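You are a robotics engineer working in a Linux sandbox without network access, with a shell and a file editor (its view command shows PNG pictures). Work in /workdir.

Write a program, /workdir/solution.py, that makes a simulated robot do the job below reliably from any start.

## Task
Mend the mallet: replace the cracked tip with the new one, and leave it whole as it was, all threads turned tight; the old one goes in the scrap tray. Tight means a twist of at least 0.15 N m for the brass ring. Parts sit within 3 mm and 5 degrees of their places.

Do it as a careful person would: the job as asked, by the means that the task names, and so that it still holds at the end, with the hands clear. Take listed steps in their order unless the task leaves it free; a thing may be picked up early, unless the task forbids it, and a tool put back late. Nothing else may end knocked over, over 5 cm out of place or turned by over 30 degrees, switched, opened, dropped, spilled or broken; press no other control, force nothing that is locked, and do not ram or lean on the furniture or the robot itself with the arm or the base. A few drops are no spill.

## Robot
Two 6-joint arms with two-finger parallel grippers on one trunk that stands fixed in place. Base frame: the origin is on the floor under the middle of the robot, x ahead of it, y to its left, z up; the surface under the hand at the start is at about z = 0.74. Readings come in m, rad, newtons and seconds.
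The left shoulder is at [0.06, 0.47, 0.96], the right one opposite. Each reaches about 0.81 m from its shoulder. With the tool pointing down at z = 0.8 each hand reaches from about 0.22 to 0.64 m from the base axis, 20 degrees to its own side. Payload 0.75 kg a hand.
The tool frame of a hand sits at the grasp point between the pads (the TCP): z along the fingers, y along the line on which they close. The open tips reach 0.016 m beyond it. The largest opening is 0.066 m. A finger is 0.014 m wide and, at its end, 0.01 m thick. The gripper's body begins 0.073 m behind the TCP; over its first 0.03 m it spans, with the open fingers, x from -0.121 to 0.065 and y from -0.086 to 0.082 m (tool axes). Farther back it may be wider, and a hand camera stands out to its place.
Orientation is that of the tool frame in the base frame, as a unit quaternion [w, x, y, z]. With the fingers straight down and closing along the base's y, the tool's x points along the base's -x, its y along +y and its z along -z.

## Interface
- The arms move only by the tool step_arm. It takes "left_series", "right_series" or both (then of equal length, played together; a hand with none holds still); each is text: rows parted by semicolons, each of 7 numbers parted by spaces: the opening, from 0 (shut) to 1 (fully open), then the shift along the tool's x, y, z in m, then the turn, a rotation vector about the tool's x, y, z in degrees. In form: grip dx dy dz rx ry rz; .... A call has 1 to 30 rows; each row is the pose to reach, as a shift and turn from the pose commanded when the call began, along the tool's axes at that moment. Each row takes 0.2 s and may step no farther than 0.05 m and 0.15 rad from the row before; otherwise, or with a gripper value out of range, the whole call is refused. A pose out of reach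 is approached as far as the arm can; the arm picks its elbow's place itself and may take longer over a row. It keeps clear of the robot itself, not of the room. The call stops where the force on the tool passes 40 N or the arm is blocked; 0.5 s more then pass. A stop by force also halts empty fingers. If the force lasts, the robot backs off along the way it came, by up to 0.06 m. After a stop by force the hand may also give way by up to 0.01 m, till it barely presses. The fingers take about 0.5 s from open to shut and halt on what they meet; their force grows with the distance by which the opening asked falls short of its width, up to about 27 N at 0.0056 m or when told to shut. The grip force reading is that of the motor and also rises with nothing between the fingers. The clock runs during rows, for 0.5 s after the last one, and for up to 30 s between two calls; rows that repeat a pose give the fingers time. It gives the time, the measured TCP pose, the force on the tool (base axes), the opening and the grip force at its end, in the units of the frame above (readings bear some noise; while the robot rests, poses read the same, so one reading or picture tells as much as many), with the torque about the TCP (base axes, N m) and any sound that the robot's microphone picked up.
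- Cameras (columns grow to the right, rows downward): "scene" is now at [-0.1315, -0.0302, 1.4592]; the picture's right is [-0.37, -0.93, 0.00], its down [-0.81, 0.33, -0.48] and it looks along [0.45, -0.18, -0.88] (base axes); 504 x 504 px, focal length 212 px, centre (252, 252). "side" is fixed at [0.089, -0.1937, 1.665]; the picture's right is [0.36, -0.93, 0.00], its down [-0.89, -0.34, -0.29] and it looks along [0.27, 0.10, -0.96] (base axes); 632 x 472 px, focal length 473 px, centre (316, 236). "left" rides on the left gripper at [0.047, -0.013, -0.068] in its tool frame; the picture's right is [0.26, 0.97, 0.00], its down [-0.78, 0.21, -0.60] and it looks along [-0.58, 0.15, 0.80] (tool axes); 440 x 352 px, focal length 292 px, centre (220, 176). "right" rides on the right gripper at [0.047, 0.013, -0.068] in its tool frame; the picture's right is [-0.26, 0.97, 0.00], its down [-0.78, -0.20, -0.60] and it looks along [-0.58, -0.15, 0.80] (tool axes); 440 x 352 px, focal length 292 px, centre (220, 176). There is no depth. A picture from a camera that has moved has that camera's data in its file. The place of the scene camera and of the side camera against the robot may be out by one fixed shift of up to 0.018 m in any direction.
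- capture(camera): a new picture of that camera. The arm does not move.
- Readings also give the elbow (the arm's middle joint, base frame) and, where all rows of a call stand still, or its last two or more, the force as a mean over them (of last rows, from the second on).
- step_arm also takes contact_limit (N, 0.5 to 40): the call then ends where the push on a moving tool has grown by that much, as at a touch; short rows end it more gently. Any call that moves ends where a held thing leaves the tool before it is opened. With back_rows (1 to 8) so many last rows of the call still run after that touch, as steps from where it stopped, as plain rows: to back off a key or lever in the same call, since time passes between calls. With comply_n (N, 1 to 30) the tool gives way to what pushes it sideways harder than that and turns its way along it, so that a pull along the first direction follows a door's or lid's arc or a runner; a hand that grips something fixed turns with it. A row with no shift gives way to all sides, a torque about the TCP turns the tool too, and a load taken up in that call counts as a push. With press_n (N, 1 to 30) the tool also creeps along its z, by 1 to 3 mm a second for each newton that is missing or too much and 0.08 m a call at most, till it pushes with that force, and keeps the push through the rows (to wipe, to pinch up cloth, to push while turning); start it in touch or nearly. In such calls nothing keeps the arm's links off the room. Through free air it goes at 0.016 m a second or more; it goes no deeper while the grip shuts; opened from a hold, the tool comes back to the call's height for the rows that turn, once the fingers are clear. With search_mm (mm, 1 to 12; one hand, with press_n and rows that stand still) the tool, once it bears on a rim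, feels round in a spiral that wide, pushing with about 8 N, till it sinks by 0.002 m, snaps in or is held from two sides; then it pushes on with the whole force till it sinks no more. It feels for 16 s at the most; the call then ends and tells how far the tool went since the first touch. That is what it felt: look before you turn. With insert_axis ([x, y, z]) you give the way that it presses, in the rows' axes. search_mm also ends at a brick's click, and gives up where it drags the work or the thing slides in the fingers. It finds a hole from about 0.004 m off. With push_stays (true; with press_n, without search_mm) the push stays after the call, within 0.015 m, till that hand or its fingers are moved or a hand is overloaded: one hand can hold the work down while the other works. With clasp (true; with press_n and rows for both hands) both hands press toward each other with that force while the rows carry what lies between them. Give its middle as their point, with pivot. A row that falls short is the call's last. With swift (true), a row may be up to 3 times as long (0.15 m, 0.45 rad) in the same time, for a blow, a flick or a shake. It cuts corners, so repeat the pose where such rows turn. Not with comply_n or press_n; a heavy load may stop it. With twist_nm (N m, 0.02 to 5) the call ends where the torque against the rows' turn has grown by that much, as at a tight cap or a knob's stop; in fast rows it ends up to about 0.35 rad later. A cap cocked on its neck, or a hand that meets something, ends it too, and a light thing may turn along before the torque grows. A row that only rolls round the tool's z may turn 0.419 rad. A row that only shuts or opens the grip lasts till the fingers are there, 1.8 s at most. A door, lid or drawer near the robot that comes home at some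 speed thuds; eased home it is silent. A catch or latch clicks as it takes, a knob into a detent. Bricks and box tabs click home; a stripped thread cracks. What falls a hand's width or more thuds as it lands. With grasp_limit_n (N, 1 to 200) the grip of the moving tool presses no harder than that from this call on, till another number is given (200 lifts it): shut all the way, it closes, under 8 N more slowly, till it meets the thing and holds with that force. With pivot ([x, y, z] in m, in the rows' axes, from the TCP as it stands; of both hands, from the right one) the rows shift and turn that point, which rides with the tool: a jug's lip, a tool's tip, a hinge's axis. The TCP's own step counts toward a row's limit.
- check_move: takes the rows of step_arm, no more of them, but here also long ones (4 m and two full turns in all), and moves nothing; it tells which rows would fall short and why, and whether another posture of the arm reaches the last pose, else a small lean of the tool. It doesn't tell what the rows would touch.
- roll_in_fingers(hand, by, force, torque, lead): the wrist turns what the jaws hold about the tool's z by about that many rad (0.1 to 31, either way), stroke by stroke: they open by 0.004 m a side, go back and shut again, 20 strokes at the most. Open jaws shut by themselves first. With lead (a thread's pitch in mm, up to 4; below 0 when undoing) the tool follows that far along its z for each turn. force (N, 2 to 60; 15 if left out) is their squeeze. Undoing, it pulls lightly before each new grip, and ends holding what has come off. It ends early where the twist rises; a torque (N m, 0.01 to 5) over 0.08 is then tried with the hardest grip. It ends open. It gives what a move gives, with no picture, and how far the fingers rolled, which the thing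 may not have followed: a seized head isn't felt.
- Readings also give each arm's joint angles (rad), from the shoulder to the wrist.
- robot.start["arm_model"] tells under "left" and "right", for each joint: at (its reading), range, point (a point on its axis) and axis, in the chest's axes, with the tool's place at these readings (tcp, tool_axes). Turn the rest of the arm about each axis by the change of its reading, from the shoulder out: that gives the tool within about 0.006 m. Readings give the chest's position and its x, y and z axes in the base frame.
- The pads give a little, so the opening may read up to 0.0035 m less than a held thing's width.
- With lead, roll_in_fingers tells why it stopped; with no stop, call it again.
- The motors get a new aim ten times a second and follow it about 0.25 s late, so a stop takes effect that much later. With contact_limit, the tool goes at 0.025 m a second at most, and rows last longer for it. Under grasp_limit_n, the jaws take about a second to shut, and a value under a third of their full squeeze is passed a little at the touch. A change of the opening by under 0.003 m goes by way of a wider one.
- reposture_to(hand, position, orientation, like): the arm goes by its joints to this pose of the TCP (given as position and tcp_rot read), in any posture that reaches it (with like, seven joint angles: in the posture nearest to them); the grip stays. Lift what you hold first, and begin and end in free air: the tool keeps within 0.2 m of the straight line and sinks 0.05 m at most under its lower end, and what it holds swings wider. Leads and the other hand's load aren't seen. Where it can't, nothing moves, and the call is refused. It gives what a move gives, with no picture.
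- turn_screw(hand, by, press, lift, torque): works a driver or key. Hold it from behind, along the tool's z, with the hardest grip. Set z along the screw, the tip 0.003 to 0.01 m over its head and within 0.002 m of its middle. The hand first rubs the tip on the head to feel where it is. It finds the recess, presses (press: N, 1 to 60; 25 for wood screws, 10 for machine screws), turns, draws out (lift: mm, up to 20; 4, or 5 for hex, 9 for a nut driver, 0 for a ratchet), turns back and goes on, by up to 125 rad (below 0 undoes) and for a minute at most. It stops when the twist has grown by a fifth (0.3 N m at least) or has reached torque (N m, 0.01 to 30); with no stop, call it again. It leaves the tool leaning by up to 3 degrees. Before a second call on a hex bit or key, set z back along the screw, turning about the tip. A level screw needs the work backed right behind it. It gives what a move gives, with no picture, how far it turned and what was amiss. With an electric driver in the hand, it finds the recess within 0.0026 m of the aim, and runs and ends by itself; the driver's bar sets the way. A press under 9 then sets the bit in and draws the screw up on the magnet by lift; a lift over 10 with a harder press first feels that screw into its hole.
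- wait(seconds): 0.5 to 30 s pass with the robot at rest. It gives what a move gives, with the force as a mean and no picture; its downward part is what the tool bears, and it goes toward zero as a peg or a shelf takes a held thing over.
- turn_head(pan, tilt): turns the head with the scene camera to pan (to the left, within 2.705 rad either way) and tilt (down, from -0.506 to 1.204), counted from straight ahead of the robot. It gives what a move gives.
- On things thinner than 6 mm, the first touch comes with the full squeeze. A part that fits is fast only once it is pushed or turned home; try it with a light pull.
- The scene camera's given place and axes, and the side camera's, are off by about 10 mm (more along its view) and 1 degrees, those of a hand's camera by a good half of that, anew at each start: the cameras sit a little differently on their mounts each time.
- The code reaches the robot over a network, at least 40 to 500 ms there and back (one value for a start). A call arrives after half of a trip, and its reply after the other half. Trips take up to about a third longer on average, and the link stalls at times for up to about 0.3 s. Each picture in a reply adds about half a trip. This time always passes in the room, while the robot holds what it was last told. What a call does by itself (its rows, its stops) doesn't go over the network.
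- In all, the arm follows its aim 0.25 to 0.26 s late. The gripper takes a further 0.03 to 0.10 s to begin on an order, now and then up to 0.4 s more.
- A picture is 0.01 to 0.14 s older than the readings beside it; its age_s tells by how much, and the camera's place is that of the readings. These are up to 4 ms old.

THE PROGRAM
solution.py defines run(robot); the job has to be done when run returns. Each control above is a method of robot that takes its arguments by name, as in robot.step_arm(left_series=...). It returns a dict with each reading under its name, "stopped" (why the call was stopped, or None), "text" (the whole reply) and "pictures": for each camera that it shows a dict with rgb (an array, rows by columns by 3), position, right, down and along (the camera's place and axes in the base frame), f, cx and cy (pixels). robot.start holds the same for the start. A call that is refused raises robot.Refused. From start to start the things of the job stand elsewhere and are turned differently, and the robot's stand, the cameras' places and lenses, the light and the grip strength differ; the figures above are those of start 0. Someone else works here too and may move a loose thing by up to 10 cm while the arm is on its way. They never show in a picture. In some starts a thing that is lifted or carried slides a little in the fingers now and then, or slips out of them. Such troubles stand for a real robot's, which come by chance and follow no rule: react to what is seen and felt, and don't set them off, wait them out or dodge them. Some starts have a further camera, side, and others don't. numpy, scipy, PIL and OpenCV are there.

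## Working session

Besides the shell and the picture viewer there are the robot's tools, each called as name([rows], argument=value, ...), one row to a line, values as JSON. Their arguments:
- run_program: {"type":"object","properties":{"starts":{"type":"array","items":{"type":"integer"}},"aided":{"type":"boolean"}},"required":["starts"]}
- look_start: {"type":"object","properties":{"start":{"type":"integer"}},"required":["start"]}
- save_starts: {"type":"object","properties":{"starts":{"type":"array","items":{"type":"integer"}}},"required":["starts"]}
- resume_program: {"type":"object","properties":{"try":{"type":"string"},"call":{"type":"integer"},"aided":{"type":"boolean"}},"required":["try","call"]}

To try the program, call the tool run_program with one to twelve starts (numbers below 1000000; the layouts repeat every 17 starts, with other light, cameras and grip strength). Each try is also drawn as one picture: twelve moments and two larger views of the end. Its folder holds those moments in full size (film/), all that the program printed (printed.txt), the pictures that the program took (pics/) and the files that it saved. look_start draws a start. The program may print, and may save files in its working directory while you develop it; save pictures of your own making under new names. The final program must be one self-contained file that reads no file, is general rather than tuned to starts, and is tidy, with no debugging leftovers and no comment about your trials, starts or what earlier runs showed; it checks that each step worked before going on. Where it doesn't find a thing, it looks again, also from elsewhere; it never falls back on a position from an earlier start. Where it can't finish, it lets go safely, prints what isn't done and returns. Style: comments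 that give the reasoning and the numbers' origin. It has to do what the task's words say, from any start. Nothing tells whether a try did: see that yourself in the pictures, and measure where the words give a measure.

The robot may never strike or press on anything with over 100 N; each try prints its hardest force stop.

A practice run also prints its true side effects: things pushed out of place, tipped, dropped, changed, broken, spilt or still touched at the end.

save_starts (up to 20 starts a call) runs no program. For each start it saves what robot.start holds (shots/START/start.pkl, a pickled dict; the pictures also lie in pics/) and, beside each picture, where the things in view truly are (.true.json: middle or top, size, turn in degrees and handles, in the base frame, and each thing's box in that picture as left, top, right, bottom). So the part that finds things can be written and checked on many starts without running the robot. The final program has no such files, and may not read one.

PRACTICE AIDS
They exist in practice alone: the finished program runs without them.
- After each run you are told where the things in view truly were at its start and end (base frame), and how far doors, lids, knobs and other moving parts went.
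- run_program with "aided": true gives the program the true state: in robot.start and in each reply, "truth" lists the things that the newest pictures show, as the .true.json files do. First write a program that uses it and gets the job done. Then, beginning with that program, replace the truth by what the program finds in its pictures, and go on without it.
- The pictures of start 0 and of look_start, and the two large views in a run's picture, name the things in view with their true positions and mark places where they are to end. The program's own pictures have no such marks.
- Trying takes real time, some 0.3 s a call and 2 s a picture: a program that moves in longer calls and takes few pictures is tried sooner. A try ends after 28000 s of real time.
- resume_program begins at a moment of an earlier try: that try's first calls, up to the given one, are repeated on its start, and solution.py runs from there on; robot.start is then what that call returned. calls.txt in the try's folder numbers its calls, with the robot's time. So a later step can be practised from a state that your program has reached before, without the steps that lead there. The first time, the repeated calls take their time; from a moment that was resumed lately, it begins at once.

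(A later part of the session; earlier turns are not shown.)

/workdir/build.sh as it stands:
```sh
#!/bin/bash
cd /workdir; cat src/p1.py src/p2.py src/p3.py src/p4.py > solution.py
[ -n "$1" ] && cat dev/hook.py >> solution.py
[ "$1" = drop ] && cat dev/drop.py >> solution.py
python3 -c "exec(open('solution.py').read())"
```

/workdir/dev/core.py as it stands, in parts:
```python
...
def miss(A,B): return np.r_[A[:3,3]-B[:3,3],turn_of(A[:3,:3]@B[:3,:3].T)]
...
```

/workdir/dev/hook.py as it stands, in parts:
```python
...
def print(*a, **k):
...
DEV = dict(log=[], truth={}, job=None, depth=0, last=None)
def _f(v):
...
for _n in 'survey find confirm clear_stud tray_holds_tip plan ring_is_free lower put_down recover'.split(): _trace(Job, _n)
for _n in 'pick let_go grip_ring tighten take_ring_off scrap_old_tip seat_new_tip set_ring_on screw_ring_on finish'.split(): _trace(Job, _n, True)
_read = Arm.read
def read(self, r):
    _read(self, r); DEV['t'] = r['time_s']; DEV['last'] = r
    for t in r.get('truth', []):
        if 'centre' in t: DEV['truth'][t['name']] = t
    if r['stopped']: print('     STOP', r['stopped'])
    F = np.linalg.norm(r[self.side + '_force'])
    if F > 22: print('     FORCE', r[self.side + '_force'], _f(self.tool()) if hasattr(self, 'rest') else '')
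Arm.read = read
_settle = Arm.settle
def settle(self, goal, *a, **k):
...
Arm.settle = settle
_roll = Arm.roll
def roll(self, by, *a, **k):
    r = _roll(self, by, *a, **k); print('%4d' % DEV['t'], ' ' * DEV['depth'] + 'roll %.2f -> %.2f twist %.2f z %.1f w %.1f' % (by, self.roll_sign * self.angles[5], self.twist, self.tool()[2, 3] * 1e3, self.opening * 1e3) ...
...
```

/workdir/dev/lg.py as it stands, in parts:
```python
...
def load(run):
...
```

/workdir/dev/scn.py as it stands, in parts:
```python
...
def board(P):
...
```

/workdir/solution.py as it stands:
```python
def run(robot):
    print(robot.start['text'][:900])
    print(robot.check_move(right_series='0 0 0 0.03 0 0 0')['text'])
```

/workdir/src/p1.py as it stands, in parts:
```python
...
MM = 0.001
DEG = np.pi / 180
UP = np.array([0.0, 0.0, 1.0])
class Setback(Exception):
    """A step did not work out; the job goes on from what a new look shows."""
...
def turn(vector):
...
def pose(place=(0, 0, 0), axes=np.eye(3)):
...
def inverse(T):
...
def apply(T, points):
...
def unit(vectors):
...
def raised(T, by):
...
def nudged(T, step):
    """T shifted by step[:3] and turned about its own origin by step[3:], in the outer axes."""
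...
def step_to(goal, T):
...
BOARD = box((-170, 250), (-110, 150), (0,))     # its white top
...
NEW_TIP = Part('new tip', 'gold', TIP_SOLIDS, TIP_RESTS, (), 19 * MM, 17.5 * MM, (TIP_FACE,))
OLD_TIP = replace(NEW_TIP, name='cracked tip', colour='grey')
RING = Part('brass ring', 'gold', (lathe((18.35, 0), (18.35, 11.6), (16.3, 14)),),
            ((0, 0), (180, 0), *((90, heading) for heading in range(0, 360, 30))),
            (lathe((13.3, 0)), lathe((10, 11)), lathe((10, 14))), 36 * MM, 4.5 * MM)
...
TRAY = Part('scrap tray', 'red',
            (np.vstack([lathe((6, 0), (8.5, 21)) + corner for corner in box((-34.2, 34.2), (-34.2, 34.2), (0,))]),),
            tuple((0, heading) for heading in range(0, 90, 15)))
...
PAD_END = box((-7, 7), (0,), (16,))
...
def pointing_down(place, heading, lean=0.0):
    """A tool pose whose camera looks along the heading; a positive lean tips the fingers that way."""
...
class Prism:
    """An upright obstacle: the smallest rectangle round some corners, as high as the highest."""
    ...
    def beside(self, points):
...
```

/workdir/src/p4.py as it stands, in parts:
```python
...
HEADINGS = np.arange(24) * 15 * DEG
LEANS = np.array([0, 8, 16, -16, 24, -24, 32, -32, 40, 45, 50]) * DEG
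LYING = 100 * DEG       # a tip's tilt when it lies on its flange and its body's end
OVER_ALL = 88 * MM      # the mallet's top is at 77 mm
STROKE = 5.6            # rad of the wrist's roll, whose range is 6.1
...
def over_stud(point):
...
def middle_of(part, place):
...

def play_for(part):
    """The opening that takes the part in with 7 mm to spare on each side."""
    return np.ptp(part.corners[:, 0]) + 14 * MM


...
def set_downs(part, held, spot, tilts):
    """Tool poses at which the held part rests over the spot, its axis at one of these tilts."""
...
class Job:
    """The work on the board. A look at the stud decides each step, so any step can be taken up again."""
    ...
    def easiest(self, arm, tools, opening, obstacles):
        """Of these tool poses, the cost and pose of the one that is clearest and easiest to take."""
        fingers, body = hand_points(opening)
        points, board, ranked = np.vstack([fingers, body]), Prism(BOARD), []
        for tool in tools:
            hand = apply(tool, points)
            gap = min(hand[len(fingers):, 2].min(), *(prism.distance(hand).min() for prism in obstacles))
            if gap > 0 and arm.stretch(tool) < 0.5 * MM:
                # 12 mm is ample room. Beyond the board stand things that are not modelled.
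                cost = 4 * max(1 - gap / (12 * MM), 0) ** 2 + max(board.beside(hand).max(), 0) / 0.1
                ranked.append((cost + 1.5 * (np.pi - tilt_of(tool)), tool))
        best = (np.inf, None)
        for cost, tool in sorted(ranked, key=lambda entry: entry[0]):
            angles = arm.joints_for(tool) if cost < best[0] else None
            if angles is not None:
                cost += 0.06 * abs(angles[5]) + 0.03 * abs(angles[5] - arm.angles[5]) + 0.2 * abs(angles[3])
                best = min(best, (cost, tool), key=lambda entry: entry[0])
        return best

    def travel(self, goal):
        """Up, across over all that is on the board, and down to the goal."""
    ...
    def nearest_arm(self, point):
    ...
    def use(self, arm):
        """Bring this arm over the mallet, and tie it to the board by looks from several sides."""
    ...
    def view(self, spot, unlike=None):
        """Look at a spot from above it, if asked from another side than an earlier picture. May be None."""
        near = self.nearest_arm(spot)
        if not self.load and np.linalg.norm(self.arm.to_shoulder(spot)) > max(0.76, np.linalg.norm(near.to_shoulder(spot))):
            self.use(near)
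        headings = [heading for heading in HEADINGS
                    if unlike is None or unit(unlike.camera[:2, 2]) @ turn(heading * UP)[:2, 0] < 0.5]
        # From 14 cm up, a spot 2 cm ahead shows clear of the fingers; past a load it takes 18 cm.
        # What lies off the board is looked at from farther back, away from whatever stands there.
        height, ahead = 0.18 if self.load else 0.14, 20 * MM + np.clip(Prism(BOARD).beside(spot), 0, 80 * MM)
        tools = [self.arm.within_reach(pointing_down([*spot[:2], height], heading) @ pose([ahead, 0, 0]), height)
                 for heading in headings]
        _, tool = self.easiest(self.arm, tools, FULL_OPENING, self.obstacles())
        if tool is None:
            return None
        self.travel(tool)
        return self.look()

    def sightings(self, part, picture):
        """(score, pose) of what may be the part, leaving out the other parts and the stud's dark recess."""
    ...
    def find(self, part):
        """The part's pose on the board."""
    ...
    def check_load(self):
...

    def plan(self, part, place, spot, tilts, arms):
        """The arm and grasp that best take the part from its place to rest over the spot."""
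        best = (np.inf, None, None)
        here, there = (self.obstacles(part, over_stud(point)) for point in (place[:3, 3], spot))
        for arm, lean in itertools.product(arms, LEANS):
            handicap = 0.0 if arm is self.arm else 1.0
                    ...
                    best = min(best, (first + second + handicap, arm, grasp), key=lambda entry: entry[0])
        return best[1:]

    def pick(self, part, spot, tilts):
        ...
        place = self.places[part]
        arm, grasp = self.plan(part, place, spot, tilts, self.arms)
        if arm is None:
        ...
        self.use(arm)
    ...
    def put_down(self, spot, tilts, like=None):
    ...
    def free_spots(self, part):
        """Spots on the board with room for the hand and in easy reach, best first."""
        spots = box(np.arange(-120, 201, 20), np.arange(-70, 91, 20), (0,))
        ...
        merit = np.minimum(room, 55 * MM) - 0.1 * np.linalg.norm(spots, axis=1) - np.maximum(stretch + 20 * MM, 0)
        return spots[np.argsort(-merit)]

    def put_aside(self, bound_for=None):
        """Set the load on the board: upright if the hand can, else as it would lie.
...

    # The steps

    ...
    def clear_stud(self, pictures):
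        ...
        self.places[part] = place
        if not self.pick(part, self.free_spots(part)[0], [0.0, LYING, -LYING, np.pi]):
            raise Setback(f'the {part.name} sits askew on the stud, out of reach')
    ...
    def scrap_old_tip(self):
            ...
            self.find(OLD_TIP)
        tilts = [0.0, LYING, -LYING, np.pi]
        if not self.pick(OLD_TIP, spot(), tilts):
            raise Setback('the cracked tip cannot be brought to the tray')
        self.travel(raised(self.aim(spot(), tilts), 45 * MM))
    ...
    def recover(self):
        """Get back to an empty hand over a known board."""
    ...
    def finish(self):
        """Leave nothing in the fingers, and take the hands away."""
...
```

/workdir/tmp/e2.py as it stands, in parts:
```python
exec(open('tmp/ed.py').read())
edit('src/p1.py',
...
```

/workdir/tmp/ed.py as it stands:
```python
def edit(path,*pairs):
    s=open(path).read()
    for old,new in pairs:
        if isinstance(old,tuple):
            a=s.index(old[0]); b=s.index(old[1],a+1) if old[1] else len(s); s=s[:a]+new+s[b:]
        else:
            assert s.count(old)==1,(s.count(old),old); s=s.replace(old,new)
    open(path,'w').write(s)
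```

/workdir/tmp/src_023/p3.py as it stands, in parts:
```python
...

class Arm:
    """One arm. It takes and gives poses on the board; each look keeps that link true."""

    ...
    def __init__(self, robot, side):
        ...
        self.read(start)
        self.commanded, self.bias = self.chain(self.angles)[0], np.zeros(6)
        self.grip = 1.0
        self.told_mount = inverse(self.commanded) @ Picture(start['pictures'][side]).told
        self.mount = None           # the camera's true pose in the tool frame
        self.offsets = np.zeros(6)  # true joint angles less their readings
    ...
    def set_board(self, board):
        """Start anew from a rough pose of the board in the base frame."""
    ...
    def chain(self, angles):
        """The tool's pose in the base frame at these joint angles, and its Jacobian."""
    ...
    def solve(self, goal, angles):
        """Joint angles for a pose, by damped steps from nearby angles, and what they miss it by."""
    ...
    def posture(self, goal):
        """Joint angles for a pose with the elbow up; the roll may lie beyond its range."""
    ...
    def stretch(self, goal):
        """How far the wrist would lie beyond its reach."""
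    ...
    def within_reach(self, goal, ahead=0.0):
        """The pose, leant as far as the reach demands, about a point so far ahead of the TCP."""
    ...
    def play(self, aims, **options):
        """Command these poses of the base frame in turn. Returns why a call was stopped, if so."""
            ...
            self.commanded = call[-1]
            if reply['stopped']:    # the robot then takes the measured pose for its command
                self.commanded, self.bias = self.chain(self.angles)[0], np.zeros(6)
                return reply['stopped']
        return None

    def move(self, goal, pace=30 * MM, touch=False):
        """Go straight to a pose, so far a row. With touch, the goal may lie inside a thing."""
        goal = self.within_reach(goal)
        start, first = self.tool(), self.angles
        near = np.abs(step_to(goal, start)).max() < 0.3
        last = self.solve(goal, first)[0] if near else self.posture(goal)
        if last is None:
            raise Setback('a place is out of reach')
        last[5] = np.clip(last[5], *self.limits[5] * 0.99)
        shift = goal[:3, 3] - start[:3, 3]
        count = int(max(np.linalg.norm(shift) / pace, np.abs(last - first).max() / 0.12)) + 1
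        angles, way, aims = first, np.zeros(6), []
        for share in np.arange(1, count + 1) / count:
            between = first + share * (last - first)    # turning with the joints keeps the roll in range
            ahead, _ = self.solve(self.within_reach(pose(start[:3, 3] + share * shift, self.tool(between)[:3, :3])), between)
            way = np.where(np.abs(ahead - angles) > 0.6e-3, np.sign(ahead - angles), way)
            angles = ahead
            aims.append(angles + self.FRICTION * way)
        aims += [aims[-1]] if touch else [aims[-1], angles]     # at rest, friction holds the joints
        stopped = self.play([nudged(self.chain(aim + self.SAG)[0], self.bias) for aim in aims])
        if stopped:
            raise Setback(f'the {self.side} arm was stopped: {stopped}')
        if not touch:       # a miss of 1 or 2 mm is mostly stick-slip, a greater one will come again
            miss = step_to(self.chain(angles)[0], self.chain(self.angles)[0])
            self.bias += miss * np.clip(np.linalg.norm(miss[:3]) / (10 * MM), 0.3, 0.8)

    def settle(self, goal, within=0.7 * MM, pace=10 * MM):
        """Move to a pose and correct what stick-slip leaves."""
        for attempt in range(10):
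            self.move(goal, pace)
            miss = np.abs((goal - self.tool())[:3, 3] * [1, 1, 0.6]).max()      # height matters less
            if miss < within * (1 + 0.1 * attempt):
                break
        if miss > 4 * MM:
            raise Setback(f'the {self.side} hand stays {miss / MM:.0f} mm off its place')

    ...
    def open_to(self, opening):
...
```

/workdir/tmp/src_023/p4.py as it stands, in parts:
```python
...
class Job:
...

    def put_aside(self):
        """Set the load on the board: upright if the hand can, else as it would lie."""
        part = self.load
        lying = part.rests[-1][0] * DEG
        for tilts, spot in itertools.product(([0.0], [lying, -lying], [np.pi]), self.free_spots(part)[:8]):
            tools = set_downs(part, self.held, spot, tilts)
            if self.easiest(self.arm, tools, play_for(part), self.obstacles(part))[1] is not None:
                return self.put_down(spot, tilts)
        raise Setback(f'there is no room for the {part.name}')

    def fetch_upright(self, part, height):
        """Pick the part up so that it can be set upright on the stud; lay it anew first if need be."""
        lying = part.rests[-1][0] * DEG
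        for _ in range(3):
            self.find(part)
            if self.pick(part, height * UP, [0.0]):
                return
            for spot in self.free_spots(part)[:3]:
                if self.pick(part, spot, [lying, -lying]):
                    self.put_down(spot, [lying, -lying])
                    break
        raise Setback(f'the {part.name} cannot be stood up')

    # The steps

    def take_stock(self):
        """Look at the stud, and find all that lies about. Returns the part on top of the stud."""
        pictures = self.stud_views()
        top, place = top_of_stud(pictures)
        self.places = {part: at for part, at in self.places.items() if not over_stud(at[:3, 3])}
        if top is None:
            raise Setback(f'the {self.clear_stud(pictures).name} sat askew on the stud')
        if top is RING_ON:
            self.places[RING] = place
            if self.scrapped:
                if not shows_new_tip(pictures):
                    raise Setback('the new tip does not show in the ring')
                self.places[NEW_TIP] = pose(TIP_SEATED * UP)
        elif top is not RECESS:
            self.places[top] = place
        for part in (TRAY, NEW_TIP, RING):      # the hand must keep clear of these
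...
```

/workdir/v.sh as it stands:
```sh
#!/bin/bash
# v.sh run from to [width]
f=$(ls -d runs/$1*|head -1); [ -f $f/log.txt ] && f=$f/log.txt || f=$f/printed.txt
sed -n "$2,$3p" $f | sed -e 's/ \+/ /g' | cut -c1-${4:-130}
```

```bash
cd /workdir; python3 - <<'EOF'
import glob,re,numpy as np
m=[]
for f in glob.glob('runs/02[1-5]*/log.txt'):
    b=[np.linalg.norm([float(x) for x in k.split()]) for k in re.findall(r'bias \[(.*?)\]',open(f).read())]
    if b: m.append((round(max(b),1),f[5:17]))
print(sorted(m)[-8:])
EOF
cat > tmp/e3.py <<'EOF'
exec(open('tmp/ed.py').read())
edit('src/p3.py',
("""            return None
        return angles

    def to_shoulder""", """            return None
        # The robot holds its wrist about 0.18 m off the trunk's axis; 2 cm more leave room to back off.
        return angles if np.hypot(*apply(self.chain(angles)[0], -self.hand_length * UP)[:2]) > 0.2 else None

    def to_shoulder"""),
("""            self.bias += miss * np.clip(np.linalg.norm(miss[:3]) / (10 * MM), 0.3, 0.8)
""", """            self.bias += miss * np.clip(np.linalg.norm(miss[:3]) / (10 * MM), 0.3, 0.8)
            if np.linalg.norm(self.bias[:3]) > 40 * MM:     # no sag is that great: the robot holds back
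                self.start_afresh()
                raise Setback(f'the {self.side} arm falls short of its place')
"""),
("""                self.commanded, self.bias = self.chain(self.angles)[0], np.zeros(6)
                return reply['stopped']
        return None
""", """                self.start_afresh()
                return reply['stopped']
        return None

    def start_afresh(self):
        self.commanded, self.bias = self.chain(self.angles)[0], np.zeros(6)
"""),
("""        self.commanded, self.bias = self.chain(self.angles)[0], np.zeros(6)
        self.grip = 1.0
""", """        self.commanded = self.chain(self.angles)[0]
        self.bias = np.zeros(6)     # what the aims need on top of SAG, as a step
        self.grip = 1.0
"""),
)
edit('src/p4.py',
('''"""The arm and grasp that best take the part from its place to rest over the spot."""''',
 '''"""The cost, arm and grasp that best take the part from its place to rest over the spot."""'''),
("        return best[1:]\n", "        return best\n"),
("        arm, grasp = self.plan(part, place, spot, tilts, self.arms)", "        _, arm, grasp = self.plan(part, place, spot, tilts)"),
("def plan(self, part, place, spot, tilts, arms):", "def plan(self, part, place, spot, tilts):"),
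("itertools.product(arms, LEANS)", "itertools.product(self.arms, LEANS)"),
(("    def put_aside(self, bound_for=None):", "    # The steps"), '''    def put_aside(self):
        """Set the load on the board: upright if the hand can, else as it would lie."""
        part = self.load
        for tilts, spot in itertools.product(([0.0], lying(part), [np.pi]), self.free_spots(part)):
            tools = set_downs(part, self.held, spot, tilts)
            if self.easiest(self.arm, tools, play_for(part), self.obstacles(part))[1] is not None:
                return self.put_down(spot, tilts)
        raise Setback(f'there is no room for the {part.name}')

    def lay_anew(self, height):
        """Lay the load where and how a new grasp can best take it to stand on the stud."""
        part, best = self.load, (np.inf, None, None)
        for spot in self.free_spots(part):
            for tool in set_downs(part, self.held, spot, lying(part))[::2]:
                cost, _ = self.easiest(self.arm, [tool], play_for(part), self.obstacles(part))
                if cost < best[0]:
                    cost += self.plan(part, tool @ self.held, height * UP, [0.0])[0]
                    best = min(best, (cost, spot, tool), key=lambda entry: entry[0])
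        _, spot, tool = best
        if tool is None:
            raise Setback(f'there is no room to turn the {part.name} over')
        self.put_down(spot, lying(part), tool)

    def draw_out(self, part):
        """Where no grasp fits in, draw the part into the open under the shut fingertips."""
        place, obstacles = self.places[part], self.obstacles(part)
        middle = middle_of(part, place)

        def room(point):
            return min(-Prism(BOARD).beside(point), *(prism.beside(point) for prism in obstacles))

        ways = [length * MM * turn(heading * UP)[:, 0] for length in (20, 40) for heading in HEADINGS]
        way = max(ways, key=lambda way: room(middle + way / 2) + room(middle + way))
        # The fingertips fit into the ring's bore; on anything else they bear with 5 mm of the arm's give.
        ends = middle[2] if part.bore and abs(place[2, 2]) > 0.6 else apply(place, part.corners)[:, 2].max() - 5 * MM
        self.use(self.nearest_arm(middle))
        arm, reach = self.arm, PAD_END[0, 2]
        tools = [arm.within_reach(pointing_down([*middle[:2], ends + reach], heading), reach) for heading in HEADINGS]
        _, tool = self.easiest(arm, tools, 0.0, obstacles)
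        if tool is None:
            raise Setback(f'the {part.name} lies where the fingers cannot get at it')
        arm.open_to(0.0)
        self.travel(raised(tool, 25 * MM))
        arm.settle(raised(tool, 18 * MM), 1 * MM)
        del self.places[part]
        self.hints[part] = pose(way) @ place
        arm.move(tool, 3 * MM, touch=True)
        arm.move(pose(way - 3 * MM * UP) @ tool, 3 * MM, touch=True)
        arm.move(raised(arm.tool(), 30 * MM), 5 * MM)

    def fetch_upright(self, part, height):
        """Pick the part up so that it can be set upright on the stud; lay it anew first if need be."""
        for _ in range(4):
            self.find(part)
            if self.pick(part, height * UP, [0.0]):
                return
            if any(self.pick(part, spot, lying(part)) for spot in self.free_spots(part)[:3]):
                self.lay_anew(height)
            else:
                self.draw_out(part)
        raise Setback(f'the {part.name} cannot be stood up')

'''),
("        return spots[np.argsort(-merit)]\n", "        return spots[np.argsort(-merit)][:24:3]     # neighbours in rank are mostly neighbours on the board\n"),
('"""Spots on the board with room for the hand and in easy reach, best first."""', '"""Eight spots on the board with room for the hand and in easy reach, best first."""'),
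("LYING = 100 * DEG       # a tip's tilt when it lies on its flange and its body's end\n", ""),
("""def play_for(part):""", '''def lying(part):
    """Its tilts when it lies on its side."""
    return [part.rests[-1][0] * DEG, -part.rests[-1][0] * DEG]


def play_for(part):'''),
("[0.0, LYING, -LYING, np.pi]):", "[0.0, *lying(part), np.pi]):"),
("""        tilts = [0.0, LYING, -LYING, np.pi]
        if not self.pick(OLD_TIP, spot(), tilts):
""", """        tilts = [0.0, *lying(OLD_TIP), np.pi]
        if not self.pick(OLD_TIP, spot(), tilts):
            if not over_stud(self.places[OLD_TIP][:3, 3]):
                self.draw_out(OLD_TIP)
"""),
)
edit('dev/hook.py', ("'pick let_go", "'pick draw_out lay_anew let_go"))
EOF
python3 tmp/e3.py
cat > dev/awkward.py <<'EOF'

# ==== dev: parts let go at awkward places
_pick = Job.pick
def pick(self, part, spot, tilts):
    r = _pick(self, part, spot, tilts)
    if r and part is NEW_TIP: _awk(self)
    return r
Job.pick = pick
_pa = Job.put_aside
def put_aside(self):
    if self.load is RING: _awk(self)
    return _pa(self)
Job.put_aside = put_aside
def _awk(j):
    part = j.load
    if part in DEV.setdefault('done', []): return
    DEV['done'].append(part)
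    rng = DEV.setdefault('rng', np.random.default_rng(int(abs(sum(j.robot.start['left_position']) * 1e4)) + SEED))
    s = rng.choice([-1, 1]); kind = rng.integers(4); r = part.width / 2
    tray = j.places[TRAY]
    xy, z = [((.038, s * .033), .022), ((rng.uniform(.12, .17), s * (.026 + r)), .02), ((rng.uniform(.05, .11), s * (.011 + r)), .022),
             (apply(tray, [s * .02, rng.uniform(-.02, .02), 0])[:2], .026)][kind]
    for dz in np.arange(0, .05, .005):
        tools = [raised(t, dz) for t in set_downs(part, j.held, np.r_[xy, z], [0.0])]
        tool = j.easiest(j.arm, tools, part.width + .004, j.obstacles(part))[1]
        if tool is not None: break
    else: return
    j.travel(tool); print('DROP', part.name, kind, _f(j.arm.tool() @ j.held))
    j.arm.open_to(part.width + .004); j.arm.move(raised(j.arm.tool(), .03)); j.arm.open_to(0); j.check_load()
SEED = 0
EOF
./build.sh dev; cat dev/awkward.py >> solution.py; python3 -c "exec(open('solution.py').read())"; python3 -m pyflakes solution.py 2>&1 | head
```

```text
[(np.float64(5.9), '022_start220'), (np.float64(6.7), '022_start212'), (np.float64(7.3), '025_start304'), (np.float64(8.0), '025_start310'), (np.float64(8.4), '021_start101'), (np.float64(16.0), '021_start108'), (np.float64(94.3), '022_start209'), (np.float64(895.4), '025_start309')]
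python3.13: No module named pyflakes
```

```bash
cd /workdir; grep -n "settle\|pick\|put_down\|plan\|find" runs/022_start209/log.txt | sed -e 's/ \+/ /g; s/##.*//' | cut -c1-150 | sed -n 1,32p; grep -n "board \[" runs/022_start209/log.txt | head -1 | sed 's/.*##//'; grep -n "settle" runs/021_start108/log.txt | sed -e 's/ \+/ /g' | cut -c1-120 | sed -n 5,14p
```

```text
15: 40 find scrap tray -> <55.4 -88.1 -0.7 t2> 
23: 51 find new tip -> <46.0 48.5 -0.5 t4> 
26: 60 settle <0.1 -0.2 64.0 t180> [0.0 0.4 0.7] 2s bias [-1.0 0.0 -2.3]
31: 88 settle <0.7 -0.2 65.3 t180> [ 0.5 0.6 -1.0] 4s bias [-1.9 -1.1 -0.3]
36: 126 settle <0.7 -0.3 66.7 t180> [ 0.2 -0.2 -0.2] 14s bias [-1.9 -0.5 -1.9]
41: 155 settle <0.6 -0.2 68.0 t180> [ 0.3 0.8 -0.1] 6s bias [-1.2 -1.1 1.3]
49: 184 settle <-101.3 -10.2 21.1 t179> [0.9 0.3 3.0] 2s bias [-2.0 -0.4 -1.6]
52: 191 put_down (-100 -10 0) [0.0000] -> None 
57: 202 plan cracked tip <-0.4 0.4 52.6 t1> (55 -82 3) [0.0000,1.7453,-1.7453,3.1416] [left,right] -> [left,<-0.3 0.2 79.6 t180>] 
60: 218 settle <-0.5 -0.2 79.9 t180> [ 0.7 -1.2 -0.8] 5s bias [-1.9 1.0 -2.6]
63: 222 settle <-0.3 -0.0 80.6 t180> [-0.3 -0.3 -0.5] 4s bias [-1.5 0.5 -1.6]
64: 226 pick cracked tip (55 -82 3) [0.0000,1.7453,-1.7453,3.1416] -> True 
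73: 234 find scrap tray -> <55.5 -88.1 -0.7 t2> 
76: 241 settle <54.7 -84.3 35.0 t179> [-1.8 0.7 -0.0] 2s bias [-1.7 0.3 -0.6]
79: 248 put_down (56 -82 3) [0.0000,1.7453,-1.7453,3.1416] -> None 
90: 268 find scrap tray -> <55.2 -88.3 -0.6 t2> 
99: 277 find new tip -> <46.0 48.2 -0.7 t4> 
100: 277 plan new tip <46.0 48.2 -0.7 t4> (0 0 53) [0.0000] [left,right] -> [right,<44.9 47.7 26.5 t180>] 
105: 310 settle <45.4 46.1 26.4 t180> [-1.1 0.8 -0.6] 3s bias [ 6.0 2.6 -94.1]
108: 314 pick new tip (0 0 53) [0.0000] -> True 
112: 337 settle <0.8 -1.0 91.0 t179> [ 0.7 -0.5 -3.2] 13s bias [ 5.1 3.3 -93.9]
126: 376 find brass ring -> <-97.8 -10.9 -0.5 t1> 
127: 376 plan brass ring <-97.8 -10.9 -0.5 t1> (0 0 55) [0.0000] [left,right] -> [left,<-97.8 -10.9 16.6 t180>] 
130: 388 settle <-98.5 -10.8 16.7 t180> [0.9 0.6 0.2] 1s bias [-0.5 -0.1 -2.3]
133: 392 pick brass ring (0 0 55) [0.0000] -> True 
136: 404 settle <0.9 0.7 97.8 t179> [ 0.2 -0.6 -0.6] 7s bias [-0.3 -0.6 0.5]
145: 434 settle <0.6 0.1 68.2 t180> [-0.5 0.6 -0.9] 3s bias [-0.3 0.3 -1.9]
150: 463 settle <0.6 0.2 66.9 t180> [-0.6 0.6 0.2] 2s bias [ 0.6 -0.9 2.3]
155: 499 settle <0.6 0.3 65.6 t180> [ 0.4 1.1 -1.5] 8s bias [-1.3 0.6 -2.2]
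170: 542 settle <0.7 0.3 64.2 t180> [1.0 0.4 0.4] 8s bias [-1.9 -0.2 -1.2]
 brass [ 0  0 57] t0 | crack [ 0  0 65] t0 | tip [45 48 12] t0 | scrap [ 55 -88  11] t0 | malle [87  0 29] t0 | board [0.43, -0.02] -90.0
46: 181 settle <0.9 89.8 21.2 t179> [-0.2 -0.4 0.4] 2s bias [-0.9 -1.8 -1.5]
70: 237 settle <-1.1 -0.2 79.9 t180> [0.6 0.5 0.5] 4s bias [-1.3 -2.7 -1.6]
156: 364 settle <-88.9 27.8 37.1 t174> [-1.4 -0.0 -1.2] 2s bias [-0.8 -2.0 -0.9]
200: 449 settle <216.9 -76.0 25.9 t180> [-0.4 -0.1 -0.6] 5s bias [-1.4 -3.4 3.1]
206: 463 settle <1.1 0.0 86.9 t178> [-0.1 0.2 0.3] 1s bias [-1.5 -2.8 -0.2]
231: 517 settle <-0.7 89.7 16.7 t180> [0.3 0.6 0.2] 1s bias [-1.0 -2.2 -1.4]
236: 528 settle <0.4 0.1 97.8 t180> [-0.7 0.5 0.0] 3s bias [-1.8 -2.0 -1.6]
240: 536 settle <-0.7 0.1 100.3 t174> [-0.7 0.7 -1.0] 2s bias [-1.9 -2.4 -1.2]
246: 545 settle <-0.7 0.1 100.3 t174> [ 0.3 -0.8 1.4] 3s bias [-1.5 -2.6 -0.6]
251: 554 settle <-0.7 0.1 100.3 t174> [ 0.7 -0.1 1.0] 3s bias [-1.2 -2.9 -0.2]
```

```bash
cd /workdir; ./v.sh 022_start209 100 113 170; awk '$2>276 && $2<311' runs/022_start209/calls.txt | tr '\n' ';'; python3 - <<'EOF'
exec(open('dev/lg.py').read().split("if __name__")[0])
import glob,json
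class Fake: Refused=RuntimeError
r=Fake(); r.start=pickle.load(open('shots/5/start.pkl','rb'))
L=load('022_start209'); j=Job(r); a=j.arms[1]; a.set_board(L[0]['board'])
back = unit(a.to_shoulder(np.zeros(3)) * [1, 1, 0]); h = np.arctan2(-back[1], -back[0])
for T in [a.from_base @ pointing_down([0.32,-0.40, 1.06], 0), pointing_down(0.05 * back + 0.28 * UP, h)]+[pointing_down(0.04 * back + z * UP, h + s) for z,s in ((0.17, 0), (0.15, 0.6), (0.13, -0.6), (0.2, 0))]:
    T=a.within_reach(T); q=a.posture(T); print(q, a.stretch(T), apply(a.chain(q)[0], -a.hand_length*UP))
print(a.limits.T)
EOF
```

```text
 277 plan new tip <46.0 48.2 -0.7 t4> (0 0 53) [0.0000] [left,right] -> [right,<44.9 47.7 26.5 t180>] 
 294 look#28 <46.7 -28.6 258.4 t178> 0.98 [12.2 -2.3 -1.6] [ 0.4 -2.0 -6.9] 
 298 look#29 <34.1 -23.8 173.6 t180> 0.99 [0.1 1.5 0.7] [ 0.1 -0.0 -0.0] 
 305 look#30 <47.3 46.7 67.3 t180> 0.86 [0.9 1.2 0.1] [0.1 0.2 0.0] 
 fits new t 0.65/0.94 <46.6 46.4 -0.8 t4>
 310 settle <45.4 46.1 26.4 t180> [-1.1 0.8 -0.6] 3s bias [ 6.0 2.6 -94.1]
 310 look#31 <43.5 48.2 26.2 t180> 1.00 [-0.8 1.3 0.5] [0.0 0.1 0.0] 
 fits new t 0.72/0.98 <45.7 47.1 -0.8 t3>
 314 pick new tip (0 0 53) [0.0000] -> True ## brass [-98 -11 7] t0 | crack [ 56 -79 16] t0 | tip [42 50 30] t0 | scrap [ 55 -88 11] t0 | malle [86 1 29] t0 | board [0.43
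 322 look#32 <3.2 -2.5 121.7 t179> 1.00 [ 1.1 -1.2 0.2] [-0.0 -0.0 0.1] 
 fits new t 0.89/0.97 held <-0.8 -0.1 30.0 t179> moved [-0.5 0.1] 
 fits reces 0.53 <-0.7 -0.1 58.0 t0>
 337 settle <0.8 -1.0 91.0 t179> [ 0.7 -0.5 -3.2] 13s bias [ 5.1 3.3 -93.9]
 339 lower <0.8 -1.0 83.0 t179> -> -0.0008 
138 277.6 s step_arm;139 277.8 s capture;140 281.2 s step_arm;141 285.7 s step_arm;142 289.5 s step_arm;143 290.6 s step_arm;144 292.1 s step_arm;145 292.3 s capture;146 294.0 s step_arm;147 294.2 s capture;148 294.8 s capture;149 298.6 s step_arm;150 298.7 s capture;151 300.5 s step_arm;152 304.3 s step_arm;153 305.8 s step_arm;154 306.0 s capture;155 308.0 s step_arm;156 309.5 s step_arm;157 310.8 s step_arm;[ 0.26 -0.30  1.88  0.00  1.56  0.26] -0.1991485155154039 [ 0.32 -0.40  1.26]
[ 0.95  0.80  0.42  0.00  1.90 -0.00] 4.3298697960381105e-15 [ 0.38 -0.03  1.23]
[ 0.95  0.77  0.85  0.00  1.52 -0.00] -0.028105011916092826 [ 0.38 -0.02  1.12]
[ 0.95  0.78  0.90 -0.00  1.46 -0.60] -0.033272104809877745 [ 0.38 -0.02  1.10]
[0.95 0.80 0.94 0.00 1.40 0.60] -0.03777692490767648 [ 0.38 -0.02  1.08]
[ 0.95  0.77  0.75  0.00  1.62 -0.00] -0.019151772023542235 [ 0.38 -0.02  1.15]
[[-3.05 -1.82  0.03 -3.05 -1.83 -3.05]
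 [ 3.05  1.22  3.11  3.05  2.20  3.05]]
```

```bash
cd /workdir; cat > tmp/e4.py <<'EOF'
exec(open('tmp/ed.py').read())
edit('dev/hook.py', ("    if r['stopped']: print('     STOP', r['stopped'])\n", """    if r['stopped']: print('     STOP', r['stopped'])
    for _l in r['text'].split('\\n'):
        if 'reach' in _l or 'longer' in _l: print('     SHORT', _l[:260])
"""),
("_roll = Arm.roll\n", """_move = Arm.move
def move(self, goal, *a, **k):
    try: _move(self, goal, *a, **k)
    finally:
        m = (self.tool() - self.within_reach(goal))[:3, 3]
        if np.linalg.norm(m) > .015: print('%4d' % DEV['t'], '  MISS', self.side, _f(goal), m * 1e3, 'bias', self.bias[:3] * 1e3, 'q', np.array2string(self.angles, precision=2))
Arm.move = move
_roll = Arm.roll
"""))
EOF
python3 tmp/e4.py
cat > dev/exp_use.py <<'EOF'

def _run(robot):
    job = Job(robot); job.recover()
    for k in range(2):
        try: job.use([a for a in job.arms if a is not job.arm][0])
        except Setback as e: print('EXP', e)
    job.finish()
EOF
./build.sh dev; cat dev/exp_use.py >> solution.py
```

```text
(no output)
```

run_program(starts=[209,7,13], aided=true)

```text
start 209: the program ran to its end; ended at 62 s after 32 calls; force stops 0; side effects: none; picture: runs/028_start209/film.png
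truly, at the start (base frame, m): tip middle [0.458, -0.025, 0.76], turned -27.0 degrees; brass ring middle [0.41, 0.02, 0.805], turned -90.0 degrees; cracked tip middle [0.41, 0.02, 0.813], turned -90.0 degrees; scrap tray top [0.322, -0.035, 0.752], turned 6.0 degrees; mallet middle [0.41, -0.067, 0.777], turned -90.0 degrees; mallet work board middle [0.43, -0.02, 0.765], turned -90.0 degrees; scrap tray middle [0.322, -0.035, 0.759], turned 6.0 degrees
truly, at the end (base frame, m): tip middle [0.458, -0.025, 0.76], turned -27.0 degrees; brass ring middle [0.41, 0.02, 0.805], turned -90.0 degrees; cracked tip middle [0.41, 0.02, 0.813], turned -90.0 degrees; scrap tray top [0.322, -0.035, 0.752], turned 6.0 degrees; folded yellow t-shirt middle [0.42, -0.505, 0.771], turned -89.0 degrees; folded yellow t-shirt middle [0.43, -0.501, 0.75], turned -91.0 degrees; black two-by-four brick middle [0.42, 0.579, 0.746], turned -88.0 degrees; black two-by-four brick middle [0.324, 0.612, 0.746], turned -90.0 degrees; black two-by-four brick middle [0.374, 0.614, 0.746], turned 88.0 degrees; black two-by-four brick middle [0.426, 0.645, 0.746], turned 86.0 degrees; black two-by-six brick middle [0.324, 0.688, 0.746], turned 92.0 degrees; black two-by-six brick middle [0.374, 0.691, 0.746], turned -91.0 degrees

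start 7: the program ran to its end; ended at 59 s after 32 calls; force stops 0; side effects: none; picture: runs/028_start7/film.png
truly, at the start (base frame, m): tip middle [0.417, -0.062, 0.76], turned 16.0 degrees; brass ring middle [0.46, 0.07, 0.805], turned -90.0 degrees; cracked tip middle [0.46, 0.07, 0.813], turned -90.0 degrees; scrap tray top [0.517, 0.152, 0.752], turned -173.0 degrees; mallet middle [0.46, -0.017, 0.777], turned -90.0 degrees; mallet work board middle [0.48, 0.03, 0.765], turned -90.0 degrees; scrap tray middle [0.517, 0.152, 0.759], turned -173.0 degrees
truly, at the end (base frame, m): tip middle [0.417, -0.062, 0.76], turned 16.0 degrees; brass ring middle [0.46, 0.07, 0.805], turned -90.0 degrees; cracked tip middle [0.46, 0.07, 0.813], turned -90.0 degrees; scrap tray top [0.517, 0.152, 0.752], turned -173.0 degrees; folded yellow t-shirt middle [0.47, -0.455, 0.771], turned -89.0 degrees; folded yellow t-shirt middle [0.48, -0.451, 0.75], turned -91.0 degrees; black two-by-four brick middle [0.374, 0.662, 0.746], turned -90.0 degrees

start 13: the program ran to its end; ended at 59 s after 32 calls; force stops 0; side effects: none; picture: runs/028_start13/film.png
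truly, at the start (base frame, m): tip middle [0.313, -0.058, 0.76], turned -85.0 degrees; brass ring middle [0.41, 0.02, 0.805], turned -90.0 degrees; cracked tip middle [0.41, 0.02, 0.813], turned -90.0 degrees; scrap tray top [0.431, 0.104, 0.752], turned -22.0 degrees; mallet middle [0.41, -0.067, 0.777], turned -90.0 degrees; mallet work board middle [0.43, -0.02, 0.765], turned -90.0 degrees; scrap tray middle [0.431, 0.104, 0.759], turned -22.0 degrees
truly, at the end (base frame, m): tip middle [0.313, -0.058, 0.76], turned -85.0 degrees; brass ring middle [0.41, 0.02, 0.805], turned -90.0 degrees; cracked tip middle [0.41, 0.02, 0.813], turned -90.0 degrees; scrap tray top [0.431, 0.104, 0.752], turned -22.0 degrees; folded yellow t-shirt middle [0.42, -0.505, 0.771], turned -89.0 degrees; folded yellow t-shirt middle [0.43, -0.5, 0.75], turned -91.0 degrees; black two-by-four brick middle [0.42, 0.579, 0.746], turned -88.0 degrees; black two-by-four brick middle [0.323, 0.612, 0.746], turned -90.0 degrees; black two-by-four brick middle [0.374, 0.614, 0.746], turned 88.0 degrees; black two-by-four brick middle [0.425, 0.645, 0.746], turned 86.0 degrees; black two-by-six brick middle [0.324, 0.688, 0.746], turned 92.0 degrees; scrap tray middle [0.431, 0.104, 0.759], turned -22.0 degrees; black two-by-six brick middle [0.374, 0.691, 0.746], turned -91.0 degrees
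```

```bash
cd /workdir; for f in runs/028*/log.txt; do echo == $f; sed -e 's/ \+/ /g' $f | cut -c1-260 | grep -v "finish\|cpu"; done
```

```text
== runs/028_start13/log.txt
 18 look#0 <-25.5 -9.5 172.8 t176> 0.98 [ 6.2 13.6 0.8] [1.7 2.8 0.7] 
 22 look#1 <-31.6 -25.9 146.9 t180> 0.99 [-0.4 -0.6 0.3] [0.0 0.0 0.0] 
 22 survey -> None 
 22 recover -> None 
 37 look#2 <38.7 -11.2 171.1 t180> 0.91 [8.0 9.5 2.6] [ 0.3 0.3 -1.8] 
 42 look#3 <31.3 -23.6 149.7 t180> 0.84 [-0.3 -0.1 -1.1] [0.2 0.1 0.0] 
 53 look#4 <-29.1 -22.6 169.5 t180> 0.93 [-0.2 0.3 0.5] [0.1 0.1 0.1] 
== runs/028_start209/log.txt
 19 look#0 <-20.6 -25.9 171.1 t179> 0.96 [11.4 -4.4 2.3] [ 0.2 0.4 -4.5] 
 23 look#1 <-32.8 -21.4 148.0 t180> 1.00 [-0.3 -0.5 -1.4] [ 0.2 -0.2 -0.1] 
 23 survey -> None 
 23 recover -> None 
 39 look#2 <43.5 -22.7 169.5 t178> 0.93 [13.2 -0.1 -0.1] [ 0.1 -1.9 -6.4] 
 44 look#3 <32.9 -23.1 148.5 t180> 0.98 [ 0.8 -0.1 -0.5] [ 0.2 -0.1 0.0] 
 56 look#4 <-29.7 -21.1 172.0 t180> 0.97 [0.6 0.4 0.5] [ 0.1 -0.1 0.1] 
== runs/028_start7/log.txt
 18 look#0 <-3.5 -44.5 172.0 t175> 1.00 [ 25.4 -19.7 5.3] [-0.5 -5.4 2.7] 
 22 look#1 <-31.3 -27.7 147.1 t179> 1.00 [-0.7 -0.8 -0.4] [-0.2 -0.1 -0.1] 
 22 survey -> None 
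 22 recover -> None 
 37 look#2 <49.5 -34.2 163.6 t172> 0.97 [ 16.9 -10.5 -0.5] [ 3.2 -2.3 4.0] 
 41 look#3 <33.1 -20.9 159.2 t167> 1.00 [-0.1 -0.4 0.2] [ 0.0 -0.2 0.1] 
 53 look#4 <-30.2 -30.1 168.1 t179> 0.96 [ 0.3 0.5 -0.1] [ 0.1 -0.0 0.1] 
```

```bash
cd /workdir; cat > solution.py <<'EOF'
def run(robot):
    print('\n'.join(l[:300] for l in robot.start['text'].split('\n') if not any(k in l for k in ('force', 'torque', 'grip', 'chest', 'head'))))
EOF
```

```text
(no output)
```

resume_program(try="022_start209", call=142)

```text
start 209: the program ran to its end; ended at 287 s after 0 calls; force stops 0; side effects: none; picture: runs/029_start209/film.png
truly, at the start (base frame, m): tip middle [0.458, -0.025, 0.76], turned -27.0 degrees; brass ring middle [0.41, 0.02, 0.805], turned -90.0 degrees; cracked tip middle [0.41, 0.02, 0.813], turned -90.0 degrees; scrap tray top [0.322, -0.035, 0.752], turned 6.0 degrees; mallet middle [0.41, -0.067, 0.777], turned -90.0 degrees; mallet work board middle [0.43, -0.02, 0.765], turned -90.0 degrees; scrap tray middle [0.322, -0.035, 0.759], turned 6.0 degrees
truly, at the end (base frame, m): tip middle [0.458, -0.026, 0.76], turned -27.0 degrees; brass ring middle [0.399, 0.118, 0.755], turned -77.0 degrees; cracked tip middle [0.331, -0.036, 0.764], turned -64.0 degrees; scrap tray top [0.322, -0.036, 0.752], turned 6.0 degrees; mallet middle [0.41, -0.067, 0.777], turned -90.0 degrees; scrap tray middle [0.322, -0.036, 0.759], turned 6.0 degrees; mallet work board middle [0.43, -0.021, 0.765], turned -90.0 degrees; black two-by-four brick middle [0.42, 0.579, 0.746], turned -88.0 degrees; black two-by-four brick middle [0.324, 0.612, 0.746], turned -90.0 degrees; black two-by-four brick middle [0.374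, 0.614, 0.746], turned 88.0 degrees; black two-by-four brick middle [0.426, 0.645, 0.746], turned 86.0 degrees; black two-by-six brick middle [0.324, 0.688, 0.746], turned 92.0 degrees; black two-by-six brick middle [0.374, 0.691, 0.746], turned -91.0 degrees; mallet leaflet middle [0.778, -0.037, 0.873], turned -89.0 degrees
time_s: 286.5
left_position: [0.3146, 0.3989, 1.0589]
left_tcp_rot: [0.001, -0.039, 0.999, -0.016]
left_joint angles: [0.251, -0.319, 0.0, 1.906, 0.03, 1.543, 0.328]
left_elbow: [0.0231, 0.4795, 1.2651]
right_position: [0.3773, -0.0315, 1.028]
right_tcp_rot: [-0.004, -0.456, 0.89, -0.003]
right_joint angles: [0.946, 0.885, 0.0, 0.26, -0.002, 2.005, -0.003]
right_elbow: [0.218, -0.2518, 1.1034]
right joints allow a turn about the tool's z of: [0.0, 0.0]
```

resume_program(try="022_start209", call=143)

```text
start 209: the program ran to its end; ended at 288 s after 0 calls; force stops 0; side effects: none; picture: runs/030_start209/film.png
truly, at the start (base frame, m): tip middle [0.458, -0.025, 0.76], turned -27.0 degrees; brass ring middle [0.41, 0.02, 0.805], turned -90.0 degrees; cracked tip middle [0.41, 0.02, 0.813], turned -90.0 degrees; scrap tray top [0.322, -0.035, 0.752], turned 6.0 degrees; mallet middle [0.41, -0.067, 0.777], turned -90.0 degrees; mallet work board middle [0.43, -0.02, 0.765], turned -90.0 degrees; scrap tray middle [0.322, -0.035, 0.759], turned 6.0 degrees
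truly, at the end (base frame, m): tip middle [0.458, -0.026, 0.76], turned -27.0 degrees; brass ring middle [0.399, 0.118, 0.755], turned -77.0 degrees; cracked tip middle [0.331, -0.036, 0.764], turned -64.0 degrees; scrap tray top [0.322, -0.036, 0.752], turned 6.0 degrees; mallet middle [0.41, -0.067, 0.777], turned -90.0 degrees; scrap tray middle [0.322, -0.036, 0.759], turned 6.0 degrees; mallet work board middle [0.43, -0.021, 0.765], turned -90.0 degrees; black two-by-four brick middle [0.42, 0.579, 0.746], turned -88.0 degrees; black two-by-four brick middle [0.324, 0.612, 0.746], turned -90.0 degrees; black two-by-four brick middle [0.374, 0.614, 0.746], turned 88.0 degrees; black two-by-four brick middle [0.426, 0.645, 0.746], turned 86.0 degrees; black two-by-six brick middle [0.324, 0.688, 0.746], turned 92.0 degrees; mallet leaflet middle [0.778, -0.037, 0.873], turned -89.0 degrees; black two-by-six brick middle [0.374, 0.691, 0.746], turned -91.0 degrees
time_s: 287.7
left_position: [0.3147, 0.3989, 1.0589]
left_tcp_rot: [0.001, -0.039, 0.999, -0.016]
left_joint angles: [0.251, -0.319, 0.0, 1.906, 0.03, 1.543, 0.328]
left_elbow: [0.0231, 0.4795, 1.2651]
right_position: [0.381, -0.0259, 1.0077]
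right_tcp_rot: [-0.004, -0.456, 0.89, -0.003]
right_joint angles: [0.946, 0.859, 0.0, 0.382, -0.002, 1.909, -0.003]
right_elbow: [0.216, -0.2548, 1.1104]
right hand out of reach, approached as far as the arm can: row 2 (row 2: joint 3 at its end (1 is at the shoulder); short by 0.024 m and 0.0 rad)
right joints allow a turn about the tool's z of: [2.967, -2.967]
```

```bash
cd /workdir; cat > tmp/t3.py <<'EOF'
exec(open('dev/lg.py').read().split("if __name__")[0])
import glob,json
class Fake: Refused=RuntimeError
for s in range(17):
    r=Fake(); r.start=pickle.load(open(f'shots/{s}/start.pkl','rb'))
    th={t['name']:t for f in glob.glob(f'shots/{s}/pics/*.true.json') for t in json.load(open(f))['things'] if 'centre' in t}
    b=th['mallet work board']; R=turn(b['yaw']*DEG*UP); board=pose(np.r_[b['centre'][:2],.748]-R@[.04,.02,0],R)
    j=Job(r); j.board=board
    for a in j.arms: a.set_board(board)
    a=j.nearest_arm(np.zeros(3))
    P={n:apply(inverse(board),th[n]['centre']) for n in ('tip','scrap tray')}
    print(s,a.side,board[:2,3],*['%.0f'%(a.stretch(pointing_down(z*UP,0))*1e3) for z in (.068,.105,.14)],'|',*['%s %.0f/%.0f'%(n,*[b.stretch(pointing_down([*p[:2],.03],0))*1e3 for b in (a,j.nearest_arm(p))]) for n,p in P.items()])
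EOF
python3 tmp/t3.py
```

```text
0 right [ 0.36 -0.08] -107 -101 -94 | tip -281/-281 scrap tray -29/-80
1 right [ 0.36 -0.08] -107 -101 -94 | tip -138/-138 scrap tray -47/-47
2 right [ 0.36 -0.08] -107 -101 -94 | tip -222/-222 scrap tray -34/-34
3 left [0.36 0.02] -58 -53 -46 | tip -45/-123 scrap tray -21/-21
4 right [ 0.46 -0.03] -5 -0 6 | tip 5/5 scrap tray 31/-50
5 left [0.41 0.02] -29 -24 -18 | tip 34/-5 scrap tray -33/-94
6 left [0.28 0.23] -277 -268 -257 | tip -132/-132 scrap tray -374/-374
7 left [0.46 0.07] -33 -28 -22 | tip 39/-59 scrap tray -45/-45
8 right [ 0.46 -0.03] -5 0 6 | tip 37/37 scrap tray -20/-39
9 left [0.41 0.02] -29 -24 -18 | tip -32/-113 scrap tray -128/-128
10 left [0.41 0.02] -29 -24 -18 | tip 69/-21 scrap tray -11/-11
11 right [ 0.46 -0.03] -5 -0 6 | tip -132/-132 scrap tray 83/-13
12 right [ 0.36 -0.13] -145 -139 -131 | tip -175/-175 scrap tray -72/-72
13 left [0.41 0.02] -29 -24 -17 | tip -16/-118 scrap tray -80/-80
14 right [ 0.41 -0.03] -37 -32 -25 | tip -97/-97 scrap tray 34/-56
15 left [0.41 0.02] -29 -24 -18 | tip -57/-115 scrap tray -65/-65
16 left [0.41 0.02] -29 -24 -18 | tip 50/-5 scrap tray -21/-21
```

```bash
cd /workdir; cat > tmp/e5.py <<'EOF'
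exec(open('tmp/ed.py').read())
edit('src/p3.py',
(("            if reply['stopped']:    # the robot then takes", "    def settle(self"), '''            if reply['stopped']:    # the robot then takes the measured pose for its command
                self.commanded, self.bias = self.chain(self.angles)[0], np.zeros(6)
                return reply['stopped']
            if OUT_OF_REACH in reply['text']:       # its command stays where the arm got to
                self.commanded, self.bias = self.chain(self.angles + self.SAG)[0], np.zeros(6)
                return OUT_OF_REACH
        return None

    def route(self, goal, pace):
        """Joint angles along the straight way to a pose: the aims, which lead by the friction, and the end."""
        start, first = self.tool(), self.angles
        near = np.abs(step_to(goal, start)).max() < 0.3
        last = self.solve(goal, first)[0] if near else self.posture(goal)
        if last is None:
            raise Setback('a place is out of reach')
        last[5] = np.clip(last[5], *self.limits[5] * 0.99)
        shift = goal[:3, 3] - start[:3, 3]
        count = int(max(np.linalg.norm(shift) / pace, np.abs(last - first).max() / 0.12)) + 1
        angles, way, aims = first, np.zeros(6), []
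        for share in np.arange(1, count + 1) / count:
            between = first + share * (last - first)    # turning with the joints keeps the roll in range
            ahead, _ = self.solve(self.within_reach(pose(start[:3, 3] + share * shift, self.tool(between)[:3, :3])), between)
            way = np.where(np.abs(ahead - angles) > 0.6e-3, np.sign(ahead - angles), way)
            angles = ahead
            aims.append(angles + self.FRICTION * way)
        return aims, angles

    def move(self, goal, pace=30 * MM, touch=False):
        """Go straight to a pose, so far a row. With touch, the goal may lie inside a thing."""
        goal = self.within_reach(goal)
        for _ in range(3):      # near full stretch the robot may give a row up, yet get on from there
            aims, angles = self.route(goal, pace)
            aims += [aims[-1]] if touch else [aims[-1], angles]     # at rest, friction holds the joints
            stopped = self.play([nudged(self.chain(aim + self.SAG)[0], self.bias) for aim in aims])
            miss = step_to(self.chain(angles)[0], self.chain(self.angles)[0])
            if stopped == OUT_OF_REACH and np.linalg.norm(miss[:3]) < 8 * MM:       # no more than sag leaves
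                return
            if stopped != OUT_OF_REACH:
                break
        if stopped:
            raise Setback(f'the {self.side} arm was stopped: {stopped}')
        if not touch:       # a miss of 1 or 2 mm is mostly stick-slip, a greater one will come again
            self.bias += miss * np.clip(np.linalg.norm(miss[:3]) / (10 * MM), 0.3, 0.8)

'''),
("class Arm:\n", "OUT_OF_REACH = 'out of reach'       # the robot's words for a row that fell short\n\n\nclass Arm:\n"),
)
EOF
python3 tmp/e5.py; ./build.sh dev; cat dev/awkward.py >> solution.py; python3 -c "exec(open('solution.py').read())"
```

```text
(no output)
```

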